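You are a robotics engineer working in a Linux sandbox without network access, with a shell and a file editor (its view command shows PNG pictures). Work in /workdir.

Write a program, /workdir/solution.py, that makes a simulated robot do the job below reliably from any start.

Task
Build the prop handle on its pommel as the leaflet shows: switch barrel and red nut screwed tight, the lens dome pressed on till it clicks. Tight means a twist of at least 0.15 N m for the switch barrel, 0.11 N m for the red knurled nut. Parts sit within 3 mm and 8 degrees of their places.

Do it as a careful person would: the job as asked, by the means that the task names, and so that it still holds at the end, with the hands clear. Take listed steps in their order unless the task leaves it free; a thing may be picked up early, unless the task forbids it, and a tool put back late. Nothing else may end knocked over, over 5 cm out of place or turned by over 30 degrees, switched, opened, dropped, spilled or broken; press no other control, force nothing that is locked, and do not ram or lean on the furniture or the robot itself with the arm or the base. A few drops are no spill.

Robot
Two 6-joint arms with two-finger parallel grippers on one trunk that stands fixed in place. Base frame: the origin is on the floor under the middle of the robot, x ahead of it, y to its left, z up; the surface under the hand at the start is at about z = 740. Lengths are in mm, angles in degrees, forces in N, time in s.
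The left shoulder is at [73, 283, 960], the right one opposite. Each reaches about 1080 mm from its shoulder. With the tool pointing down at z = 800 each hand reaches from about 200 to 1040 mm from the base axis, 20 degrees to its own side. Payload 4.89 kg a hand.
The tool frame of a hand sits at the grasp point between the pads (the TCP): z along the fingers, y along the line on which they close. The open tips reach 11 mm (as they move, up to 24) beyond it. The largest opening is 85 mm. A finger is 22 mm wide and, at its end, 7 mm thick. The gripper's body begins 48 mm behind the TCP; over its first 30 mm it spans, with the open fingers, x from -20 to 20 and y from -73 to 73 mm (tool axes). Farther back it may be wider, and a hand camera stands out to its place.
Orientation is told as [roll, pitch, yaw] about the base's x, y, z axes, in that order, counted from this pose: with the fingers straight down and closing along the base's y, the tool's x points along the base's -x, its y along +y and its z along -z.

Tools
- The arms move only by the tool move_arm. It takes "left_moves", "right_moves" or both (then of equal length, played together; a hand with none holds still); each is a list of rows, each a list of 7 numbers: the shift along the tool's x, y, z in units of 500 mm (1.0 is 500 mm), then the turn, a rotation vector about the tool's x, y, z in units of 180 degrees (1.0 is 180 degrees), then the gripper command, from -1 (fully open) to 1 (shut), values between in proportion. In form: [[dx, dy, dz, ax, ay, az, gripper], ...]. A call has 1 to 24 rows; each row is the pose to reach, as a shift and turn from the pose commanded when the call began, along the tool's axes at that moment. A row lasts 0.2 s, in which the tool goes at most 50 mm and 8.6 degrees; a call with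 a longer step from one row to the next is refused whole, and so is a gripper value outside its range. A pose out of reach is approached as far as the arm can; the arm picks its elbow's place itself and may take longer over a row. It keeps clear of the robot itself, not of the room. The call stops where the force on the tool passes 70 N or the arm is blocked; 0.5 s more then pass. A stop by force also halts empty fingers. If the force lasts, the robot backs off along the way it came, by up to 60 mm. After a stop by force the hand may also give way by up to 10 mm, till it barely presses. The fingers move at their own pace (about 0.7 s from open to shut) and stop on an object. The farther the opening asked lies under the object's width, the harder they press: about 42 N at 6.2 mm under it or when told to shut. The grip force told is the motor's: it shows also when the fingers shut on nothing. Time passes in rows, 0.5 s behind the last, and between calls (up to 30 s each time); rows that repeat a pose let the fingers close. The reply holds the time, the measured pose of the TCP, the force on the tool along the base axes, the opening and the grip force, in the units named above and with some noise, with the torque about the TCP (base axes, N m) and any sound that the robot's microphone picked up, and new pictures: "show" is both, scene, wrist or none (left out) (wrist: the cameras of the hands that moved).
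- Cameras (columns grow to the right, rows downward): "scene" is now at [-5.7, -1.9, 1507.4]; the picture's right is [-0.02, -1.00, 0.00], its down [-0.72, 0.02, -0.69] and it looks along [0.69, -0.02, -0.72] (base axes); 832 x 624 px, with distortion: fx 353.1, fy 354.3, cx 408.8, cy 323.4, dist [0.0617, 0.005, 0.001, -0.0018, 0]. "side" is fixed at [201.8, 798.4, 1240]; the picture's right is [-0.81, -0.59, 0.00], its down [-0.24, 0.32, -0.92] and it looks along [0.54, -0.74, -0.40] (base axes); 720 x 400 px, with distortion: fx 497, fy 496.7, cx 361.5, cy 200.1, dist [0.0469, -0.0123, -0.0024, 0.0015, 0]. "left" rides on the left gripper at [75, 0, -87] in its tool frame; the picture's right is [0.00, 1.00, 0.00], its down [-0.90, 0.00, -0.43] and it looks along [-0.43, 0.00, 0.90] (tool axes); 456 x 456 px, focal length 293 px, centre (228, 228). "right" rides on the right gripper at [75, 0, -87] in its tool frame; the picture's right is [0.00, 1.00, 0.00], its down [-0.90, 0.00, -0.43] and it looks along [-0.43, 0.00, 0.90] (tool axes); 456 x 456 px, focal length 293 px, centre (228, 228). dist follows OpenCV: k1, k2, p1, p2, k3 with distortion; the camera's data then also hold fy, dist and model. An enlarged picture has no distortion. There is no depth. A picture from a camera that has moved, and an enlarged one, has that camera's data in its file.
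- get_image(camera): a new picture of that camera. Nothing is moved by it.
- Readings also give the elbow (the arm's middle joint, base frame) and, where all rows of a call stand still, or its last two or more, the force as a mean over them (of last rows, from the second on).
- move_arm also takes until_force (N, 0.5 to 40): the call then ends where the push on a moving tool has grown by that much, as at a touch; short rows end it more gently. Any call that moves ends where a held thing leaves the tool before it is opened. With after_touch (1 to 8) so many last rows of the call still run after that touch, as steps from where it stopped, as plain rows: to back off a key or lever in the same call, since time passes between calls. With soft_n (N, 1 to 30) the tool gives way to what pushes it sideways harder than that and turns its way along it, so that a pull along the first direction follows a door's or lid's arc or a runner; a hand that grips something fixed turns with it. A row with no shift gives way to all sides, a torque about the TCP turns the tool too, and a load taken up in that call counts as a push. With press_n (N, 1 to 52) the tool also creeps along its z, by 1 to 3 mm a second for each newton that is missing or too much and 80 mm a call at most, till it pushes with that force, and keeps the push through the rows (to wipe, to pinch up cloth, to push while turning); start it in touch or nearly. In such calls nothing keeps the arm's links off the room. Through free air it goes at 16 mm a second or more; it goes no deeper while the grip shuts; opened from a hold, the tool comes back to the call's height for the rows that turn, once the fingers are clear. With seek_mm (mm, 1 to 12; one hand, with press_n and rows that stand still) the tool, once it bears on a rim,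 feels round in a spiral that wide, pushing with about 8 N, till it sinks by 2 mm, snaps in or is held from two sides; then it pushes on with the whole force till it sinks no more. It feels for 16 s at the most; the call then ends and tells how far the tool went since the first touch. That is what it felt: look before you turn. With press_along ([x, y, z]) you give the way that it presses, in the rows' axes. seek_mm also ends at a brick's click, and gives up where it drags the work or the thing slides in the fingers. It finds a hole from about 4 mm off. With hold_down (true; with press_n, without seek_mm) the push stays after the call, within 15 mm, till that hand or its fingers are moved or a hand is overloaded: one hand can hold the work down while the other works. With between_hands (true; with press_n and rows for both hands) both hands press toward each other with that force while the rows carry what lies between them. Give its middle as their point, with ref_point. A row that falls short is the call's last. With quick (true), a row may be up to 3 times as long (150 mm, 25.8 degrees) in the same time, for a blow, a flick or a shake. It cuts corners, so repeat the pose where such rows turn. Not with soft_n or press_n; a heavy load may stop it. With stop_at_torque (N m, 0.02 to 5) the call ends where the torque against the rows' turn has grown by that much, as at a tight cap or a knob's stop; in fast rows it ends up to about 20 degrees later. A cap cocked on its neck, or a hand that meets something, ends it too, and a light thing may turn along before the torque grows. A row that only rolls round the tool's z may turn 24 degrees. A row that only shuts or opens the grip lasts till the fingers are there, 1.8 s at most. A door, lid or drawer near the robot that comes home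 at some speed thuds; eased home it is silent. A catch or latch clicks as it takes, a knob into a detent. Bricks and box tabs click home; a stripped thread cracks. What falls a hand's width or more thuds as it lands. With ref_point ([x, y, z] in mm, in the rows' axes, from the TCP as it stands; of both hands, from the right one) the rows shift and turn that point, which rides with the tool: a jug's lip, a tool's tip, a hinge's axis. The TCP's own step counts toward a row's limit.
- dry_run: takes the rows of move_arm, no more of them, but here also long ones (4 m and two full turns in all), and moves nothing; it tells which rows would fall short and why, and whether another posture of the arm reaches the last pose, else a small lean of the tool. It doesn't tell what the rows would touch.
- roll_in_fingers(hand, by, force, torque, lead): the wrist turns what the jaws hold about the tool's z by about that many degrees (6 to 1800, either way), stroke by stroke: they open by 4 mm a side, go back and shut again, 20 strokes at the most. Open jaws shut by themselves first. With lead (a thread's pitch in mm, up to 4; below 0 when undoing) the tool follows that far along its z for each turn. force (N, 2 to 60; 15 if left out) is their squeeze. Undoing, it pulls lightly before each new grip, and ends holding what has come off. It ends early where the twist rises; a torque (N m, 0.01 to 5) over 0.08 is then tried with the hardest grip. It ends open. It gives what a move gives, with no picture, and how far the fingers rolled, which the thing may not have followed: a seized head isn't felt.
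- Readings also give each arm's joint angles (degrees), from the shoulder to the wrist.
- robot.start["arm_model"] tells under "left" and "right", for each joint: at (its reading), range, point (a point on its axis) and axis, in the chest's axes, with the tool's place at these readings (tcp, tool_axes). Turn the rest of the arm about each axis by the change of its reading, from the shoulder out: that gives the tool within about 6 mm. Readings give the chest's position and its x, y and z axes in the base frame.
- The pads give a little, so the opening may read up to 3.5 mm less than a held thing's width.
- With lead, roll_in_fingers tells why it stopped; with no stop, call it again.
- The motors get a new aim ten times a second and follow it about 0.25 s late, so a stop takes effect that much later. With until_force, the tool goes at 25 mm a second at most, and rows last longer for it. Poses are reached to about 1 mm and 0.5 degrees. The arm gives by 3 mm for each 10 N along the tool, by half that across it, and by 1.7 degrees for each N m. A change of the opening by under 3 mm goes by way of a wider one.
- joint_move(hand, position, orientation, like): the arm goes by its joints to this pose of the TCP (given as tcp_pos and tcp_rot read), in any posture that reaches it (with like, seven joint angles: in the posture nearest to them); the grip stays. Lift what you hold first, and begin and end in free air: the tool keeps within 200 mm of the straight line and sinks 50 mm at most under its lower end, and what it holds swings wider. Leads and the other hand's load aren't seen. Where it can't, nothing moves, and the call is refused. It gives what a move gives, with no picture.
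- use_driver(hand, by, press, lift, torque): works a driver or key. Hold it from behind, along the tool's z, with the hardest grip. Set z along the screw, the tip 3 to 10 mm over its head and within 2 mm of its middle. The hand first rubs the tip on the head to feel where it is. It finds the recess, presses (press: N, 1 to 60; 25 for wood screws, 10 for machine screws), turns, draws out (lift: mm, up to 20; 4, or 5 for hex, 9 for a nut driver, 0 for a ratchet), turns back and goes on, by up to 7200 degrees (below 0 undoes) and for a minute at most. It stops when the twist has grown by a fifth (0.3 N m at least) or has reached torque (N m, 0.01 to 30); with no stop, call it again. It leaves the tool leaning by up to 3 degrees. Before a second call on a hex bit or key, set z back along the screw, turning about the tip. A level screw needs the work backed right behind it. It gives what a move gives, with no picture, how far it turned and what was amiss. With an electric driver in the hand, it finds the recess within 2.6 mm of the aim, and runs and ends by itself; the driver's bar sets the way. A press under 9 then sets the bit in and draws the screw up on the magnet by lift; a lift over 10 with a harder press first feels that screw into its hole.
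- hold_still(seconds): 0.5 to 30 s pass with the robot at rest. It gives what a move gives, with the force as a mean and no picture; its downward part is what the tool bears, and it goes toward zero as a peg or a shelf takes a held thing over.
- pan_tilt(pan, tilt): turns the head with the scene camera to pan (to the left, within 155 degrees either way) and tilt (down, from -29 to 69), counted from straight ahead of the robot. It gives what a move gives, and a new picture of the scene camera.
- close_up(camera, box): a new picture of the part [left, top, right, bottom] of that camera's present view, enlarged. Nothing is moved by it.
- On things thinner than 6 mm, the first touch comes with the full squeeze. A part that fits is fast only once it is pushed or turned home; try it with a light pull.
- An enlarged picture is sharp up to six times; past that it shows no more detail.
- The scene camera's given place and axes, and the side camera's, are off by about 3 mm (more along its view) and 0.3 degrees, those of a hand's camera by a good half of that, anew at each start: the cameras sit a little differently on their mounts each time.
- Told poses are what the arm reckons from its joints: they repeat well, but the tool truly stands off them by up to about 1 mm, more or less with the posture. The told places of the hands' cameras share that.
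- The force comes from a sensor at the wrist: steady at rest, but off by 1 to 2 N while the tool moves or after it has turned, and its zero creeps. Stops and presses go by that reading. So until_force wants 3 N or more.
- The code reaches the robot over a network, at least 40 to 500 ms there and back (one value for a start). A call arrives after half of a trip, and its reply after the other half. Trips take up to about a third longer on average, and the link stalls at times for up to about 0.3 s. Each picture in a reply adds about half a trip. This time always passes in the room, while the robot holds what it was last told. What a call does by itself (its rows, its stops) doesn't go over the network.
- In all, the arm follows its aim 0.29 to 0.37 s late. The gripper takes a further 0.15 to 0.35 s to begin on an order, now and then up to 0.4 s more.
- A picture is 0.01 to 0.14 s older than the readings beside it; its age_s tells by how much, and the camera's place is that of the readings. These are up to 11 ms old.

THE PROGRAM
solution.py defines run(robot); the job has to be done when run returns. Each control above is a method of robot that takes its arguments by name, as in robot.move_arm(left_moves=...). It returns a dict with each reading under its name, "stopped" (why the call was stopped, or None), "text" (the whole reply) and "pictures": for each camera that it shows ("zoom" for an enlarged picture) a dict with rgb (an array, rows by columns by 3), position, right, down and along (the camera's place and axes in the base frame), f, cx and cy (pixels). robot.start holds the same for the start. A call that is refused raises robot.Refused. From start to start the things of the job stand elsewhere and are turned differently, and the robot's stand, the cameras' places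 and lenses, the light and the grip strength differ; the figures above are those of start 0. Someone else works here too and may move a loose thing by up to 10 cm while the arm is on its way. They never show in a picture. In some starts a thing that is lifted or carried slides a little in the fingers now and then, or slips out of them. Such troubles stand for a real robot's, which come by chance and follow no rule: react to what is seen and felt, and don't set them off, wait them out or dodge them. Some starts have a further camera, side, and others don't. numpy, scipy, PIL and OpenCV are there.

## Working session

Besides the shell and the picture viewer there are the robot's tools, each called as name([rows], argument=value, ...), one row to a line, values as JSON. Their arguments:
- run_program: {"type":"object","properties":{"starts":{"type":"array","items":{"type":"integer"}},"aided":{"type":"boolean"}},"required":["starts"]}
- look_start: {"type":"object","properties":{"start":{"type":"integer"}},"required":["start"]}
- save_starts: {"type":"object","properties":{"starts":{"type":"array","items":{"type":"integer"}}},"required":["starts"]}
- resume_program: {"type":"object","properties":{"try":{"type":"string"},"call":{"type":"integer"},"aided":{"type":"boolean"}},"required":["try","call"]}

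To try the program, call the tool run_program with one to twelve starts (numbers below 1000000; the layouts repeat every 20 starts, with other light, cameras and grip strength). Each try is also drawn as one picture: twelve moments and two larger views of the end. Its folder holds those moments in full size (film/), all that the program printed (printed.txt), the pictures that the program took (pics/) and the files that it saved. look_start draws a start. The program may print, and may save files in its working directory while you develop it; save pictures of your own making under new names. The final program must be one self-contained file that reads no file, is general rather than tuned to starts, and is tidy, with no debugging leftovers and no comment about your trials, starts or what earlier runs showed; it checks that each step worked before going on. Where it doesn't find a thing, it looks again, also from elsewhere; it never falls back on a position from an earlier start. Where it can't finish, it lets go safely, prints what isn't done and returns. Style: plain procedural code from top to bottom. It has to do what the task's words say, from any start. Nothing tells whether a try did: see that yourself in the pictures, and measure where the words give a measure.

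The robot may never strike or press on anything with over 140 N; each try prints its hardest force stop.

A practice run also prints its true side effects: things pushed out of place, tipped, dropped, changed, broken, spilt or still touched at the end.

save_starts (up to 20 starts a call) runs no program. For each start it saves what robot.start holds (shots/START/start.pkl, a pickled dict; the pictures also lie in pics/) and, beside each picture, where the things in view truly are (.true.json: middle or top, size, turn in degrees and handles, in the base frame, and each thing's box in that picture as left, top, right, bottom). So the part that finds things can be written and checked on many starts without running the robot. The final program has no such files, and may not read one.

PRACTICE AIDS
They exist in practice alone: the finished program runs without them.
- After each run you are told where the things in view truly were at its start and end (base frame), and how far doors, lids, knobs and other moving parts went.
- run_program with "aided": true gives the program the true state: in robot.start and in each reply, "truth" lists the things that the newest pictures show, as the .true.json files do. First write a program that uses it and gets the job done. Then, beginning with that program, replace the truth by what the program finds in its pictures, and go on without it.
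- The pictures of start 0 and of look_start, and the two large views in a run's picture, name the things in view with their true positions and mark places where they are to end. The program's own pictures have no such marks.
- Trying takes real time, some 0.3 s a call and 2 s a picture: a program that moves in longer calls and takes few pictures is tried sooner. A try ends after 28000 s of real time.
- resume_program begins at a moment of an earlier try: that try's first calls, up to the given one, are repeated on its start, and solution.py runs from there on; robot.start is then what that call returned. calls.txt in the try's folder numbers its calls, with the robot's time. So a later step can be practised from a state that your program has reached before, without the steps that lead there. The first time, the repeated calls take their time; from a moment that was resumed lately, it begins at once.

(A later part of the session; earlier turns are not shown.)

```bash
cd /workdir && wc -l src/*.py && cat src/a_base.py src/b_vision.py
```

```text
  262 src/a_base.py
  311 src/b_vision.py
  299 src/c_motion.py
  170 src/d_look.py
  229 src/e_handle.py
  227 src/f_fasten.py
   69 src/g_run.py
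 1567 total
"""Builds the prop handle on its pommel, by sight and by feel.

Lengths are in mm and angles in degrees. Poses are 4 x 4 matrices in the base frame. A part's
frame sits in the middle of its body, with z along its bore and x towards its lug or switch.
"""
from functools import partial
from itertools import product

import cv2
import numpy as np
from numpy.lib.stride_tricks import sliding_window_view
from numpy.linalg import det, inv, norm
from scipy.ndimage import gaussian_filter1d
from scipy.sparse.csgraph import dijkstra
from scipy.spatial.transform import Rotation

COLLAR, LEATHER, BRASS, GUARD = "belt collar", "leather grip ring", "brass spacer", "blue guard"
BARREL, GREEN, NECK, WHITE = "switch barrel", "green light ring", "finned neck", "white ring"
EMITTER, NUT, DOME = "flared emitter", "red knurled nut", "lens dome"
ORDER = [COLLAR, LEATHER, BRASS, LEATHER, BRASS, LEATHER, BRASS, LEATHER, GUARD,
         BARREL, GREEN, NECK, WHITE, EMITTER, NUT, DOME]

# band: the heights between which the fingers hold the part; tint: its colour over its brightness.
PARTS = {
    COLLAR: dict(radius=17.75, height=10, bevel=(0.55, 0.8), band=(-5, 5), tint=(1, 1, 1)),
    LEATHER: dict(radius=16.5, height=18, bevel=(0.8, 1.2), band=(-7, 9), tint=(1.45, 0.85, 0.7)),
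    BRASS: dict(radius=17.5, height=8, bevel=(0.55, 0.8), band=(-4, 4), tint=(1.5, 1.07, 0.43)),
    GUARD: dict(radius=25, height=8, bevel=(1.5, 1.6), band=(-4, 3.5), tint=(0.4, 0.8, 1.8)),
    BARREL: dict(radius=17.75, height=40, bevel=(0.95, 0.95), band=(24, 91), tint=(1, 1, 1)),
    GREEN: dict(radius=17, height=9, bevel=(0.55, 0.8), band=(-4.5, 4.5), tint=(0.35, 1.7, 0.95)),
    NECK: dict(radius=17, height=14, bevel=(0.1, 0.1), band=(-7, 7), tint=(1, 1, 1)),
    WHITE: dict(radius=14.5, height=8, bevel=(0.6, 0.7), band=(-4, 4), tint=(1, 1, 1)),
    EMITTER: dict(radius=21, height=18, bevel=(0.55, 1), band=(-1.5, 9), tint=(1, 1, 1)),
    NUT: dict(radius=14.25, height=12, bevel=(0.45, 0.9), band=(-6, 6), tint=(2.4, 0.3, 0.3)),
    DOME: dict(radius=10.5, height=17, bevel=(0, 0), band=(-8.5, -1), tint=(0.35, 1.7, 0.95)),
}
FACING = {COLLAR: -88, BARREL: 160}      # the lug's and the switch's way as they go on, to end as on the leaflet
FRONT = 180                              # the switch's way once the barrel is tight
LEAD_IN = {BARREL: 6, NUT: 15, DOME: 8}  # how far these slide over the rod's tip before they bear on it
STROKES = {BARREL: 5, NUT: 9}            # strokes of the wrist that take these down their whole thread
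TIGHT = {BARREL: 0.15, NUT: 0.11}        # N m, the least twist that counts as tight
PITCH = 1.25
ROD_RADIUS = 3.95
BARREL_TIP = 91                          # the tip of the barrel's own rod, in the barrel's frame

TABLE_HEIGHT = 740

# Heights over the table, and the board's outline round the holder.
BOARD_TOP, HOLDER_TOP, POMMEL_TOP, ROD_TIP = 11, 29.4, 35, 159.2
BOARD_X, BOARD_Y = (-180, 98), 360
TABLE_X, TABLE_Y = (-238, 500), 627
LEAFLET_WIDTH, LEAFLET_HEIGHT, LEAFLET_LEAN = 422, 302, 26.8

X, Y, Z = np.eye(3)
DOWN = np.diag([-1.0, 1.0, -1.0])
SIDE = {"left": 1, "right": -1}
OPEN, SHUT = 85, 0

rig = {}        # the robot, its last readings, and what is known of its hands and cameras
world = {}      # what has been seen on the table, and what has been built
rng = np.random.default_rng(0)


# ---------------------------------------------------------------- geometry

def unit(v):
    v = np.asarray(v, float)
    return v / np.maximum(norm(v, axis=-1, keepdims=True), 1e-12)


def turn(vector):
    return Rotation.from_rotvec(np.radians(vector)).as_matrix()


def about(axis, angles):
    return turn(np.multiply.outer(angles, axis))


def frame(position=(0, 0, 0), axes=np.eye(3)):
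    shape = np.broadcast_shapes(np.shape(position)[:-1], np.shape(axes)[:-2])
    pose = np.zeros(shape + (4, 4))
    pose[..., :3, :3], pose[..., :3, 3], pose[..., 3, 3] = axes, position, 1
    return pose


def place(pose):
    return pose[..., :3, 3]


def apply(pose, points):
    offset = place(pose) if pose.ndim == 2 else place(pose)[..., None, :]
    return np.asarray(points, float) @ np.swapaxes(pose[..., :3, :3], -1, -2) + offset


def raised(pose, height):
    return frame(np.multiply.outer(height, Z)) @ pose


def swung(pose, centre, angles):
    """The pose turned about the vertical through a point."""
    return frame(centre, about(Z, angles)) @ frame(-centre) @ pose


def wrap(angle):
    return (angle + 180) % 360 - 180


def yaw(pose):
    return np.degrees(np.arctan2(pose[..., 1, 0], pose[..., 0, 0]))


def tilt(pose):
    return np.degrees(np.arccos(np.clip(pose[..., 2, 2], -1, 1)))


def angle_between(a, b):
    trace = (a[..., :3, :3] * b[..., :3, :3]).sum((-1, -2))
    return np.degrees(np.arccos(np.clip((trace - 1) / 2, -1, 1)))


def upright(pose):
    return frame(place(pose), about(Z, yaw(pose)))


def box(pose, low, high):
    """A solid: the way into its frame, its half sizes and the rounding of its upright edges."""
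    return inv(pose @ frame(np.add(low, high) / 2)), np.subtract(high, low) / 2, 0


def cylinder(pose, radius, low, high):
    return box(pose, (-radius, -radius, low), (radius, radius, high))[:2] + (radius,)


def distance(points, solids):
    """Signed distance from each point to the nearest solid."""
    flat = np.reshape(points, (-1, 3)).T.astype(np.float32)
    nearest = np.full(flat.shape[1], 1e4, np.float32)
    for inward, half, rounding in solids:
        inward = inward.astype(np.float32)
        x, y, z = np.abs(inward[:3, :3] @ flat + inward[:3, 3:]) - half[:, None].astype(np.float32)
        side = corner_distance(x + rounding, y + rounding) - rounding
        nearest = np.minimum(nearest, corner_distance(side, z))
    return nearest.reshape(np.shape(points)[:-1])


def corner_distance(a, b):
    return np.sqrt(np.maximum(a, 0) ** 2 + np.maximum(b, 0) ** 2) + np.minimum(np.maximum(a, b), 0)


# ---------------------------------------------------------------- shapes
# An outline is an array of rows [point, direction] along the edges that show from a viewpoint.

def arc(radius, height, step, start=-np.pi, end=np.pi, x=0):
    count = round(radius * (end - start) / step)
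    a = start + (np.arange(count) + 0.5) * (end - start) / max(count, 1)
    c, s = np.cos(a), np.sin(a)
    return np.stack([x + radius * c, radius * s, height + 0 * a, -s, c, 0 * a], 1)


def lines(corners, step):
    corners, edges = np.asarray(corners, float), []
    for a, b in zip(corners, corners[1:]):
        count = round(norm(b - a) / step)
        s = (np.arange(count)[:, None] + 0.5) / max(count, 1)
        edges.append(np.hstack([a + s * (b - a), unit(b - a) + 0 * s]))
    return np.vstack(edges)


def lathe(profile, eye, step, crease=0.4):
    """Outline of a convex turned body, from its (radius, height) profile going upward."""
    r, h = np.array([(0, profile[0][1]), *profile, (0, profile[-1][1])], float).T
    out, up, towards = np.diff(h), -np.diff(r), np.arctan2(eye[1], eye[0])
    limit = (out * r[:-1] - up * (eye[2] - h[:-1])) / np.maximum(out * np.hypot(*eye[:2]), 1e-9)
    shown = np.arccos(np.clip(limit, -1, 1))
    sharp = np.abs(np.diff(np.arctan2(up, out))) > crease
    edges = []
    for k in range(1, len(r) - 1):
        least, most = sorted(shown[k - 1:k + 1])
        for a, b in [(-most, most)] if sharp[k - 1] else [(least, most), (-most, -least)]:
            edges.append(arc(r[k], h[k], step, towards + a, towards + b))
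    for k, sign in product(np.flatnonzero(np.abs(limit) < 1), (1, -1)):
        a = towards + sign * shown[k]
        edges.append(lines([(r[j] * np.cos(a), r[j] * np.sin(a), h[j]) for j in (k, k + 1)], step))
    return np.vstack(edges)


def body_profile(kind):
    radius, top, (inset, drop) = PARTS[kind]["radius"], PARTS[kind]["height"] / 2, PARTS[kind]["bevel"]
    if kind == DOME:
        return [(radius, -top), (radius, -0.7), (10.2, 1.9), (8.05, 6.05), (4.9, 7.8), (0.5, top)]
    foot = [(13.55, -top), (radius, 0)] if kind == EMITTER else [(radius - inset, -top), (radius, drop - top)]
    return foot + [(radius, top - drop), (radius - inset, top)]


def rod_outline(eye, step=0.4, low=-9, tip=0):
    edges = lathe([(ROD_RADIUS, low), (ROD_RADIUS, tip - 2.15), (3.05, tip)], eye, step)
    return edges[edges[:, 2] > low]


def marker_outline(kind, eye, step=0.6):
    """The collar's lug or the barrel's switch."""
    if kind == COLLAR:
        z = 2.8 * np.sign(eye[2])
        rim = lines([(17, 6.75, z), (30.5, 6.75, z), (30.5, -6.75, z), (17, -6.75, z)], step)
        return np.vstack([rim, arc(3.6, z, step, x=24.25)])
    plate = [(21, s * 7.85, z) for s, z in ((1, 15.6), (1, -10.6), (-1, -10.6), (-1, 15.6), (1, 15.6))]
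    return np.vstack([lines(plate, step), arc(4.5, 22.2, step, x=2.5)[:, [2, 1, 0, 5, 4, 3]]])


def part_outline(kind, eye, step=1.2, marker=False):
    radius, top, face = PARTS[kind]["radius"], PARTS[kind]["height"] / 2, np.sign(eye[2])
    towards = np.arctan2(eye[1], eye[0])
    edges = [lathe(body_profile(kind), eye, step, crease=1 if kind == DOME else 0.4)]
    if face < 0 or kind not in (BARREL, DOME):
        mouth, bore = (5.1, 4.3) if kind in (BARREL, NUT, DOME) else (5.35, 4.5)
        edges += [arc(mouth, face * top, 0.6 * step), arc(bore, face * (top - 0.85), 0.6 * step)]
    if kind in (BARREL, DOME):
        edges.append(arc(radius, -0.7 if kind == DOME else -4.5, step, towards - 1.3, towards + 1.3))
    standing_out = [marker_outline(kind, eye)] if marker else []
    if kind == BARREL:
        standing_out += [rod_outline(eye, step, top, BARREL_TIP), arc(3.05, BARREL_TIP, 0.3 * step)]
    for extra in standing_out:
        sight = extra[:, :3] + np.geomspace(1, 60, 14)[:, None, None] * unit(eye - extra[:, :3])
        edges.append(extra[distance(sight, [cylinder(frame(), radius - 1, 1 - top, top - 1)]).min(0) > 0])
    return np.vstack(edges)


def board_outline(eye):
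    near, far = BOARD_X
    octagon = about(Z, np.arange(0, 361, 45)) @ (45, 0, HOLDER_TOP)
    top = [(x, s * BOARD_Y, BOARD_TOP) for x, s in ((near, 1), (far, 1), (far, -1), (near, -1), (near, 1))]
    return np.vstack([lines(octagon, 1), lines(top, 5), lines([(near, BOARD_Y, 0), (near, -BOARD_Y, 0)], 5)])


def leaflet_corners():
    top = about(Y, LEAFLET_LEAN) @ Z * LEAFLET_HEIGHT
    half = Y * LEAFLET_WIDTH / 2
    return np.array([top - half, -half, half, top + half])


def hull(kind):
    """Points that span the round surface of a part."""
    rims = body_profile(kind) + [(ROD_RADIUS, BARREL_TIP)] * (kind == BARREL)
    return np.vstack([arc(r, h, r * np.pi / 8)[:, :3] for r, h in rims])


def width(kind):
    """How wide a part is between the fingers; the barrel is carried by its rod."""
    return 2 * (ROD_RADIUS if kind == BARREL else PARTS[kind]["radius"])


def part_solids(kind, pose, margin=0):
    top = PARTS[kind]["height"] / 2 + margin
    solids = [cylinder(pose, PARTS[kind]["radius"] + margin, -top, top)]
    if kind == COLLAR:
        solids.append(box(pose, np.subtract((0, -6.75, -3), margin), np.add((30.5, 6.75, 3), margin)))
    if kind == BARREL:
        solids.append(box(pose, np.subtract((0, -8, -11), margin), np.add((22.5, 8, 16), margin)))
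        solids.append(cylinder(pose, ROD_RADIUS + 2 * margin, 0, BARREL_TIP + margin))
    return solids


# ---------------------------------------------------------------- fitting outlines to pictures

def make_view(rgb, camera, f, centre):
    """A pinhole picture with its colour gradients, scaled by the picture's own grain."""
    tone = cv2.GaussianBlur(np.sqrt(rgb.astype(np.float32) + 8), (0, 0), 0.9)
    tone = 1.5 * tone - 0.5 * tone.mean(2, keepdims=True)
    gx, gy = cv2.Sobel(tone, -1, 1, 0), cv2.Sobel(tone, -1, 0, 1)
    grain = np.median(norm(np.hypot(gx[::3, ::3], gy[::3, ::3]), axis=2)) + 0.05
    return dict(rgb=rgb, camera=camera, f=f, centre=np.subtract(centre, 0.5), gx=gx / grain, gy=gy / grain,
                grey=np.median(rgb[::4, ::4], (0, 1)) + 1)


def project(view, points):
    local = apply(inv(view["camera"]), points)
    return view["centre"] + view["f"] * local[..., :2] / np.maximum(local[..., 2:], 1)


def sample(image, pixels):
    pixels = np.asarray(pixels, np.float32)
    return cv2.remap(image, pixels[..., 0], pixels[..., 1], cv2.INTER_LINEAR, borderMode=cv2.BORDER_REPLICATE)


def sight_axes(view, point):
    """Axes with z along the line of sight to a point and x level."""
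    along = unit(point - place(view["camera"]))
    across = unit(np.cross(along, Z + 1e-6 * X))
    return np.column_stack([across, np.cross(along, across), along])


def edge_table(view, points, directions, reach):
    """For each outline point and each shift across the outline: the nearest picture edge and its strength."""
    pixels = project(view, points)
    tangent = unit(project(view, points + 0.1 * directions) - pixels)[:, None]
    normal = tangent[..., ::-1] * (1, -1)
    shifts = np.arange(-reach - 1, reach + 2.0)
    probe = pixels[:, None] + shifts[:, None] * normal
    gx, gy = (sum(sample(view[g], probe + k * tangent) for k in (-2, 0, 2)) / 3 for g in ("gx", "gy"))
    across, along = (norm(gx * d[..., :1] + gy * d[..., 1:], axis=2) for d in (normal, tangent))
    a, b, c = across[:, :-2], across[:, 1:-1], across[:, 2:]
    peak = (b > a) & (b >= c) & (b > 1.5) & (along[:, 1:-1] < 0.5 * b)
    offset = np.where(peak, shifts[1:-1] + 0.5 * (a - c) / np.minimum(a - 2 * b + c, -1e-6), 0)
    strength = np.where(peak, b * b / (b * b + 9), 0)
    index = np.arange(b.shape[1])
    before = np.maximum.accumulate(np.where(peak, index, -9999), 1)
    after = np.minimum.accumulate(np.where(peak, index, 9999)[:, ::-1], 1)[:, ::-1]
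    nearest = np.clip(np.where(index - before < after - index, before, after), 0, index[-1])
    return normal[:, 0], np.take_along_axis(offset, nearest, 1), np.take_along_axis(strength, nearest, 1)


def match_edges(shifts, offset, strength, width):
    """How far each shifted outline point is from its nearest edge, and the weight of that match."""
    rows, reach = np.arange(len(offset)), offset.shape[1] // 2
    columns = np.clip(np.rint(shifts).astype(int) + reach, 0, 2 * reach)
    miss = offset[rows, columns] - shifts
    return miss, strength[rows, columns] * np.exp(-0.5 * (miss / width) ** 2)


def fit(outline, views, guess, spread, axes=np.eye(3), rounds=3, tries=30):
    """The pose that lays an outline on the edges in the views, and the share of it that lies on edges.

    spread: how far the guess may be off, along and about the three axes.
    """
    basis = np.kron(np.eye(2), axes.T) * np.array(spread)[:, None]
    state, pose = np.zeros(6), guess
    for width in [*0.45 ** np.arange(rounds - 1), 0.1]:
        seen = []
        for view in views:
            edges = outline(apply(inv(pose), place(view["camera"])))
            points, directions = apply(pose, edges[:, :3]), edges[:, 3:] @ pose[:3, :3].T
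            pixels = project(view, points)
            motion = basis[:, None, :3] + np.cross(np.radians(basis[:, None, 3:]), points - place(pose))
            flow = (project(view, points + 0.001 * motion) - pixels) * 1000
            inside = ((pixels > 2) & (pixels < np.subtract(view["rgb"].shape[1::-1], 3))).all(1)
            if inside.sum() > max(5, 0.4 * len(inside)):
                seen.append((view, points[inside], directions[inside], flow[:, inside]))
        if not seen:
            return pose, 0.0
        size = width * np.sqrt(np.mean([(flow ** 2).sum(0).mean() for *_, flow in seen]))
        tables = []
        for view, points, directions, flow in seen:
            normal, *table = edge_table(view, points, directions, int(np.clip(3 * size + 4, 6, 110)))
            tables.append([normal, (flow * normal).sum(2).T, *table])
        normal, slope, offset, strength = map(np.concatenate, zip(*tables))
        squares = (slope[:, :, None] * slope[:, None]).reshape(-1, 36)
        steps = np.vstack([np.zeros(6), rng.normal(size=(tries - 1, 6)) * width])
        for k in range(14):
            blur = np.geomspace(1.5, max(1.5, 0.6 * size), tries)[:, None] ** max(0, 1 - k / 10)
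            miss, weight = match_edges(steps @ slope.T, offset, strength, blur)
            pull = blur ** 2 * len(slope) / 100
            stiffness = (weight @ squares).reshape(-1, 6, 6) + pull[..., None] * np.eye(6)
            load = (weight * miss) @ slope - pull * (state + steps)
            steps += np.linalg.solve(stiffness, load[..., None])[..., 0]
        weight = match_edges(steps @ slope.T, offset, strength, 1)[1]
        best = np.argmax(weight.mean(1) - 0.005 * ((state + steps) ** 2).sum(1))
        state = state + steps[best]
        change = state @ basis
        pose = frame(place(guess) + change[:3], turn(change[3:]) @ guess[:3, :3])
    return pose, np.sqrt(abs(det(normal.T * weight[best] @ normal)) / (det(normal.T @ normal) + 1))


def best_of(results):
    return max(results, key=lambda result: result[1])


def search(outline, views, guess, slack):
    """Fits an upright outline from guesses farther and farther out, until one fits well."""
    fit_from, results = partial(fit, outline, views, spread=(2, 2, 2, 0.1, 0.1, 0), rounds=4, tries=60), []
    for shift in sorted(product(range(-slack, slack + 1, 6), repeat=3), key=norm):
        results.append(fit_from(frame(shift) @ guess))
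        if results[-1][1] > 0.5:
            break
    return best_of(results + [fit_from(best_of(results)[0])])


# ---------------------------------------------------------------- recognising parts

def colours(view, points):
    """The picture's colours at a table of points, over its own middle grey."""
    return (sample(view["rgb"], project(view, points)) + 4.0) / (view["grey"] + 4)


def tint_match(view, kind, points):
    """How well the picture has a part's colour at these points, from 0 to 1."""
    colour = colours(view, points[None])[0]
    brightness = colour.mean(1)
    seen, wanted = colour / brightness[:, None] - 1, np.subtract(PARTS[kind]["tint"], 1)
    depth = np.clip(seen @ wanted / (wanted @ wanted + 1e-9), 0.65, 1.4)
    match = 1 / (1 + (norm(seen - depth[:, None] * wanted, axis=1) / (0.2 + 0.1 * norm(wanted) ** 2)) ** 4)
    darkest, brightest = {NECK: (0, 0.9), WHITE: (0.9, 99)}.get(kind, (0, 99))
    return np.mean(match * np.where((brightness > darkest) & (brightness < brightest), 1, 0.5))


def likely_kinds(view, point, kinds):
    """Those of the kinds whose colour shows round a point."""
    disc = point + np.vstack([arc(radius, 0, 2)[:, :3] for radius in (3, 6, 9)])
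    return [kind for kind in dict.fromkeys(kinds) if kind == BARREL or tint_match(view, kind, disc) > 0.25]


def off_board(point):
    """How far outside the board's outline a point lies; below zero inside it."""
    x, y, _ = apply(inv(world["board"]), point)
    return max(BOARD_X[0] - x, x - BOARD_X[1], abs(y) - BOARD_Y)


def edge_maps(view, point, half):
    """Edge strength round a point for eight directions, at one pixel to the mm."""
    scale = view["f"] / norm(point - place(view["camera"]))
    rows, columns = np.mgrid[-half:half + 1, -half:half + 1]
    plane = apply(frame(point, sight_axes(view, point)), np.dstack([columns, rows, 0 * rows]))
    patch = sample(cv2.GaussianBlur(view["rgb"], (0, 0), 0.3 * scale), project(view, plane))
    patch = make_view(patch, frame(), 1, (0, 0))
    channel = np.hypot(patch["gx"], patch["gy"]).argmax(2)[..., None]
    gx, gy = (np.take_along_axis(patch[g], channel, 2)[..., 0] for g in ("gx", "gy"))
    level = np.median(np.hypot(gx, gy)[half - 40:half + 40, half - 40:half + 40]) + 0.01
    thin = cv2.Canny(*(np.clip(g * 20 / level, -2e4, 2e4).astype(np.int16) for g in (gx, gy)), 20, 30, L2gradient=True)
    strength = thin * (1 - 1 / (1 + (gx ** 2 + gy ** 2) / (3 * level) ** 2))
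    maps = [strength * np.maximum(0, -np.cos(2 * np.arctan2(gy, gx) - k * np.pi / 4)) ** 2 for k in range(8)]
    return np.array([cv2.blur(cv2.dilate(m, np.ones((3, 3))), (3, 3)) for m in maps]).astype(np.uint8)


def rough_poses(view, kind, near, slack):
    """Slides a part's outline, in every attitude, over the picture: the best upright pose and some others.

    The dome looks much alike from all sides, so it gets poses all round.
    """
    half = slack + (130 if kind == BARREL else 40)
    windows = sliding_window_view(edge_maps(view, near, half), (2 * slack + 1,) * 2, (1, 2))[..., ::2, ::2]
    axes, depth = sight_axes(view, near), norm(near - place(view["camera"]))
    level = np.degrees(np.arccos(axes[2, 2]))
    spins = np.arange(0, 360, 4 if kind == BARREL else 15)
    found = []
    for lean in np.arange(level % 12, 180, 12):
        if lean < min(level, 84) and kind not in (BARREL, EMITTER, DOME):
            continue
        edges = part_outline(kind, about(X, -lean) @ (0, 0, -depth), 3)
        ends = [(edges[:, :3] + k * edges[:, 3:]) @ about(X, lean).T for k in (0, 0.1)]
        spot, ahead = (np.outer(np.exp(1j * np.radians(spins)), p @ (1, 1j, 0) / (1 + p[:, 2] / depth)) for p in ends)
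        direction = np.rint(np.angle(ahead - spot) * 8 / np.pi).astype(int) % 8
        row, column = (np.clip(np.rint(v).astype(int) + half - slack, 0, 2 * (half - slack))
                       for v in (spot.imag, spot.real))
        for spin, votes in zip(spins, windows[direction, row, column].sum(1, np.uint16)):
            y, x = np.multiply(np.unravel_index(votes.argmax(), votes.shape), 2) - slack
            found.append((votes.max() / len(edges), lean, spin, x, y, 0))
    found = np.array(found)
    poses = frame(near, axes) @ frame(found[:, 3:], about(Z, found[:, 2]) @ about(X, found[:, 1]))
    chosen = [poses[tilt(poses).argmin()]]
    found[(tilt(poses) > 112) & (kind == BARREL), 0] = 0
    count, apart = (26, 30) if kind == DOME else (2, 14)
    for _ in range(count):
        found[poses[:, :3, 2] @ chosen[-1][:3, 2] > np.cos(np.radians(apart)), 0] = 0
        chosen.append(poses[found[:, 0].argmax()])
    return chosen


def settled(view, kind, pose):
    """Slides a pose along the line of sight until the part rests on the holder, the board or the table."""
    points = apply(pose, hull(kind))
    lowest = points[:, 2].min()
    foot = points[points[:, 2] < lowest + 0.5].mean(0)
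    ray = place(pose) - place(view["camera"])
    shifts = []
    for level in (HOLDER_TOP, BOARD_TOP, 0):
        shift = ray * (world["board"][2, 3] + level - lowest) / ray[2]
        on_holder, outside = norm((foot + shift - place(world["board"]))[:2]) < 45, off_board(foot + shift)
        if {HOLDER_TOP: on_holder, BOARD_TOP: outside < 3, 0: outside > 3}[level]:
            shifts.append(shift)
    shift = min(shifts, key=norm, default=np.zeros(3))
    return frame(shift) @ pose if norm(shift) < 0.06 * norm(ray) - 4 else pose


def find_marker(view, kind, pose):
    """Turns a pose about its own axis until x points at the lug or the switch; also tells how well that shows."""
    found, score = find_switch(view, pose) if kind == BARREL else best_of(
        fit(partial(marker_outline, kind), [view], guess, (0.1, 0.1, 0.2, 0, 0, 7), pose[:3, :3], 2, 10)
        for guess in pose @ frame(axes=about(Z, np.arange(0, 360, 20))))
    return frame(place(pose), found[:3, :3]), score


def find_switch(view, pose):
    """The turn of the barrel at which its red button and the top of its brass plate lie on those colours."""
    guesses = pose @ frame(axes=about(Z, np.arange(0, 360, 2)))
    button = list(product([22], (-3, -1, 1, 3), (0, 2.5, 5)))
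    plate = list(product((18.7, 20.3), np.linspace(-7.5, 7.5, 8), [15.6]))
    (r, g, b), (red, green, blue) = (colours(view, apply(guesses, points)).T for points in (button, plate))
    redness = np.clip(2 * r / np.maximum(g, b) - 2.8, 0, 1).mean(0)
    yellowness = np.clip(3 * np.minimum(red, green) / blue - 3.3, 0, 1).mean(0)
    facing = unit(apply(inv(guesses), [place(view["camera"])])[:, 0, :2] - (21, 0))[:, 0]
    score = gaussian_filter1d(np.sqrt(redness * (0.15 + 0.85 * yellowness)) * (facing > -0.25), 3, mode="wrap")
    return guesses[score.argmax()], 0.7 * score.max()


def recognise(view, kind, near, slack):
    """The pose in which a part of this kind best explains the picture round a point, and how well it does."""
    outline, axes, results = partial(part_outline, kind), sight_axes(view, near), []
    for guess in rough_poses(view, kind, near, slack):
        freedom = 0 if not results else 10 if kind == DOME else 6
        pose, score = fit(outline, [view], guess, (1.5, 1.5, 6, freedom, freedom, freedom), axes, tries=16)
        if tilt(pose) > 90 and kind not in (BARREL, EMITTER, DOME):
            pose = pose @ frame(axes=about(X, 180))
        pose = settled(view, kind, upright(pose) if tilt(pose) < 6 else pose)
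        if kind == COLLAR and score > 0.3:
            pose, lug = find_marker(view, kind, pose)
            score = 0.65 * score + 0.35 * lug
        propped = kind == BARREL or -10 < off_board(place(pose)) < 28 or abs(tilt(pose) - 90) < 8
        score -= 0 if tilt(pose) < 6 else 0.04 if propped else 0.12
        side_on, face_on = norm(pose[:3, 2] @ axes[:, :2]), abs(pose[:3, 2] @ axes[:, 2])
        score *= min(1, 0.5 + 1.5 * side_on if kind == BARREL else 0.65 + PARTS[kind]["height"] / 70 + face_on)
        results.append((pose, score * min(1, 0.2 + 1.2 * tint_match(view, kind, apply(pose, 0.6 * hull(kind))))))
    return best_of(results)


def running_median(image, axis, reach=36):
    index = np.arange(image.shape[axis])
    return np.median([image.take(index + k, axis, mode="clip") for k in range(-reach, reach + 1, 6)], 0)


def busy_spots(view):
    """Points just over the table where something stands out from the board and the table top."""
    board = world["board"]
    xs, ys = np.mgrid[TABLE_X[0] - 20:TABLE_X[1]:2, -TABLE_Y:TABLE_Y:2]
    grid = apply(board, np.dstack([xs, ys, 0 * xs + 16]))
    pixels = project(view, grid)
    tone = cv2.GaussianBlur(np.log(sample(view["rgb"], pixels) + np.float32(15)), (0, 0), 0.7)
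    tone = 2.5 * tone - 1.5 * tone.mean(2, keepdims=True)
    contrast = np.min([norm(tone - running_median(tone, axis), axis=2) for axis in (0, 1)], 0)
    free = np.zeros(view["rgb"].shape[:2], np.uint8)
    free[8:-8, 8:-8] = 1
    known = [apply(world["leaflet"], leaflet_corners() * (1.1, 1.05, 1.05) - 12 * X)]
    for radius, top in ((48, HOLDER_TOP + 1), (20, stack_top() - board[2, 3]), (6, rod_tip()[2] - board[2, 3])):
        known.append(apply(board, np.vstack([arc(radius, height, 3)[:, :3] for height in (BOARD_TOP, top)])))
    for points in known:
        cv2.fillConvexPoly(free, cv2.convexHull(np.clip(project(view, points), -3e4, 3e4).astype(np.int32)), 0)
    density = cv2.GaussianBlur(np.clip(contrast * 5 - 0.5, 0, 1) * sample(free, pixels), (0, 0), 6)
    peaks = (density == cv2.dilate(density, np.ones((11, 11)))) & (density > 0.12)
    return grid[peaks][np.argsort(-density[peaks])][:26]


def find_parts(view, kinds):
    """Looks for loose parts of these kinds. Each place and each part goes to its most convincing sighting."""
    fresh = []
    for spot in busy_spots(view):
        for kind in likely_kinds(view, spot, kinds):
            pose, score = recognise(view, kind, spot + 12 * Z * (kind == BARREL), 24 if kind == BARREL else 14)
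            score -= 0.2 * sum(k == kind and norm(point - place(pose)) < 20 for k, point in world["absent"])
            if score > 0.3:
                fresh.append(dict(kind=kind, pose=pose, score=score))
    known, world["loose"] = world["loose"], []
    for sightings, wanted in ((fresh + known, still_loose()), (fresh, [kind for kind in kinds if kind != BARREL])):
        for part in sorted(sightings, key=lambda part: -part["score"]):
            across = sight_axes(view, place(part["pose"]))[:, :2]
            apart = all(norm(place(part["pose"] - taken["pose"]) @ across) > 18 for taken in world["loose"])
            if apart and part["kind"] in wanted:
                wanted.remove(part["kind"])
                world["loose"].append(part)


def still_loose():
    return ORDER[len(world["built"]):]


def stack_top():
    return place(world["board"])[2] + POMMEL_TOP + sum(PARTS[kind]["height"] for kind, _ in world["built"])


def rod_tip():
    for kind, pose in world["built"]:
        if kind == BARREL:
            return place(pose) + BARREL_TIP * Z
    return place(world["board"]) + ROD_TIP * Z
```

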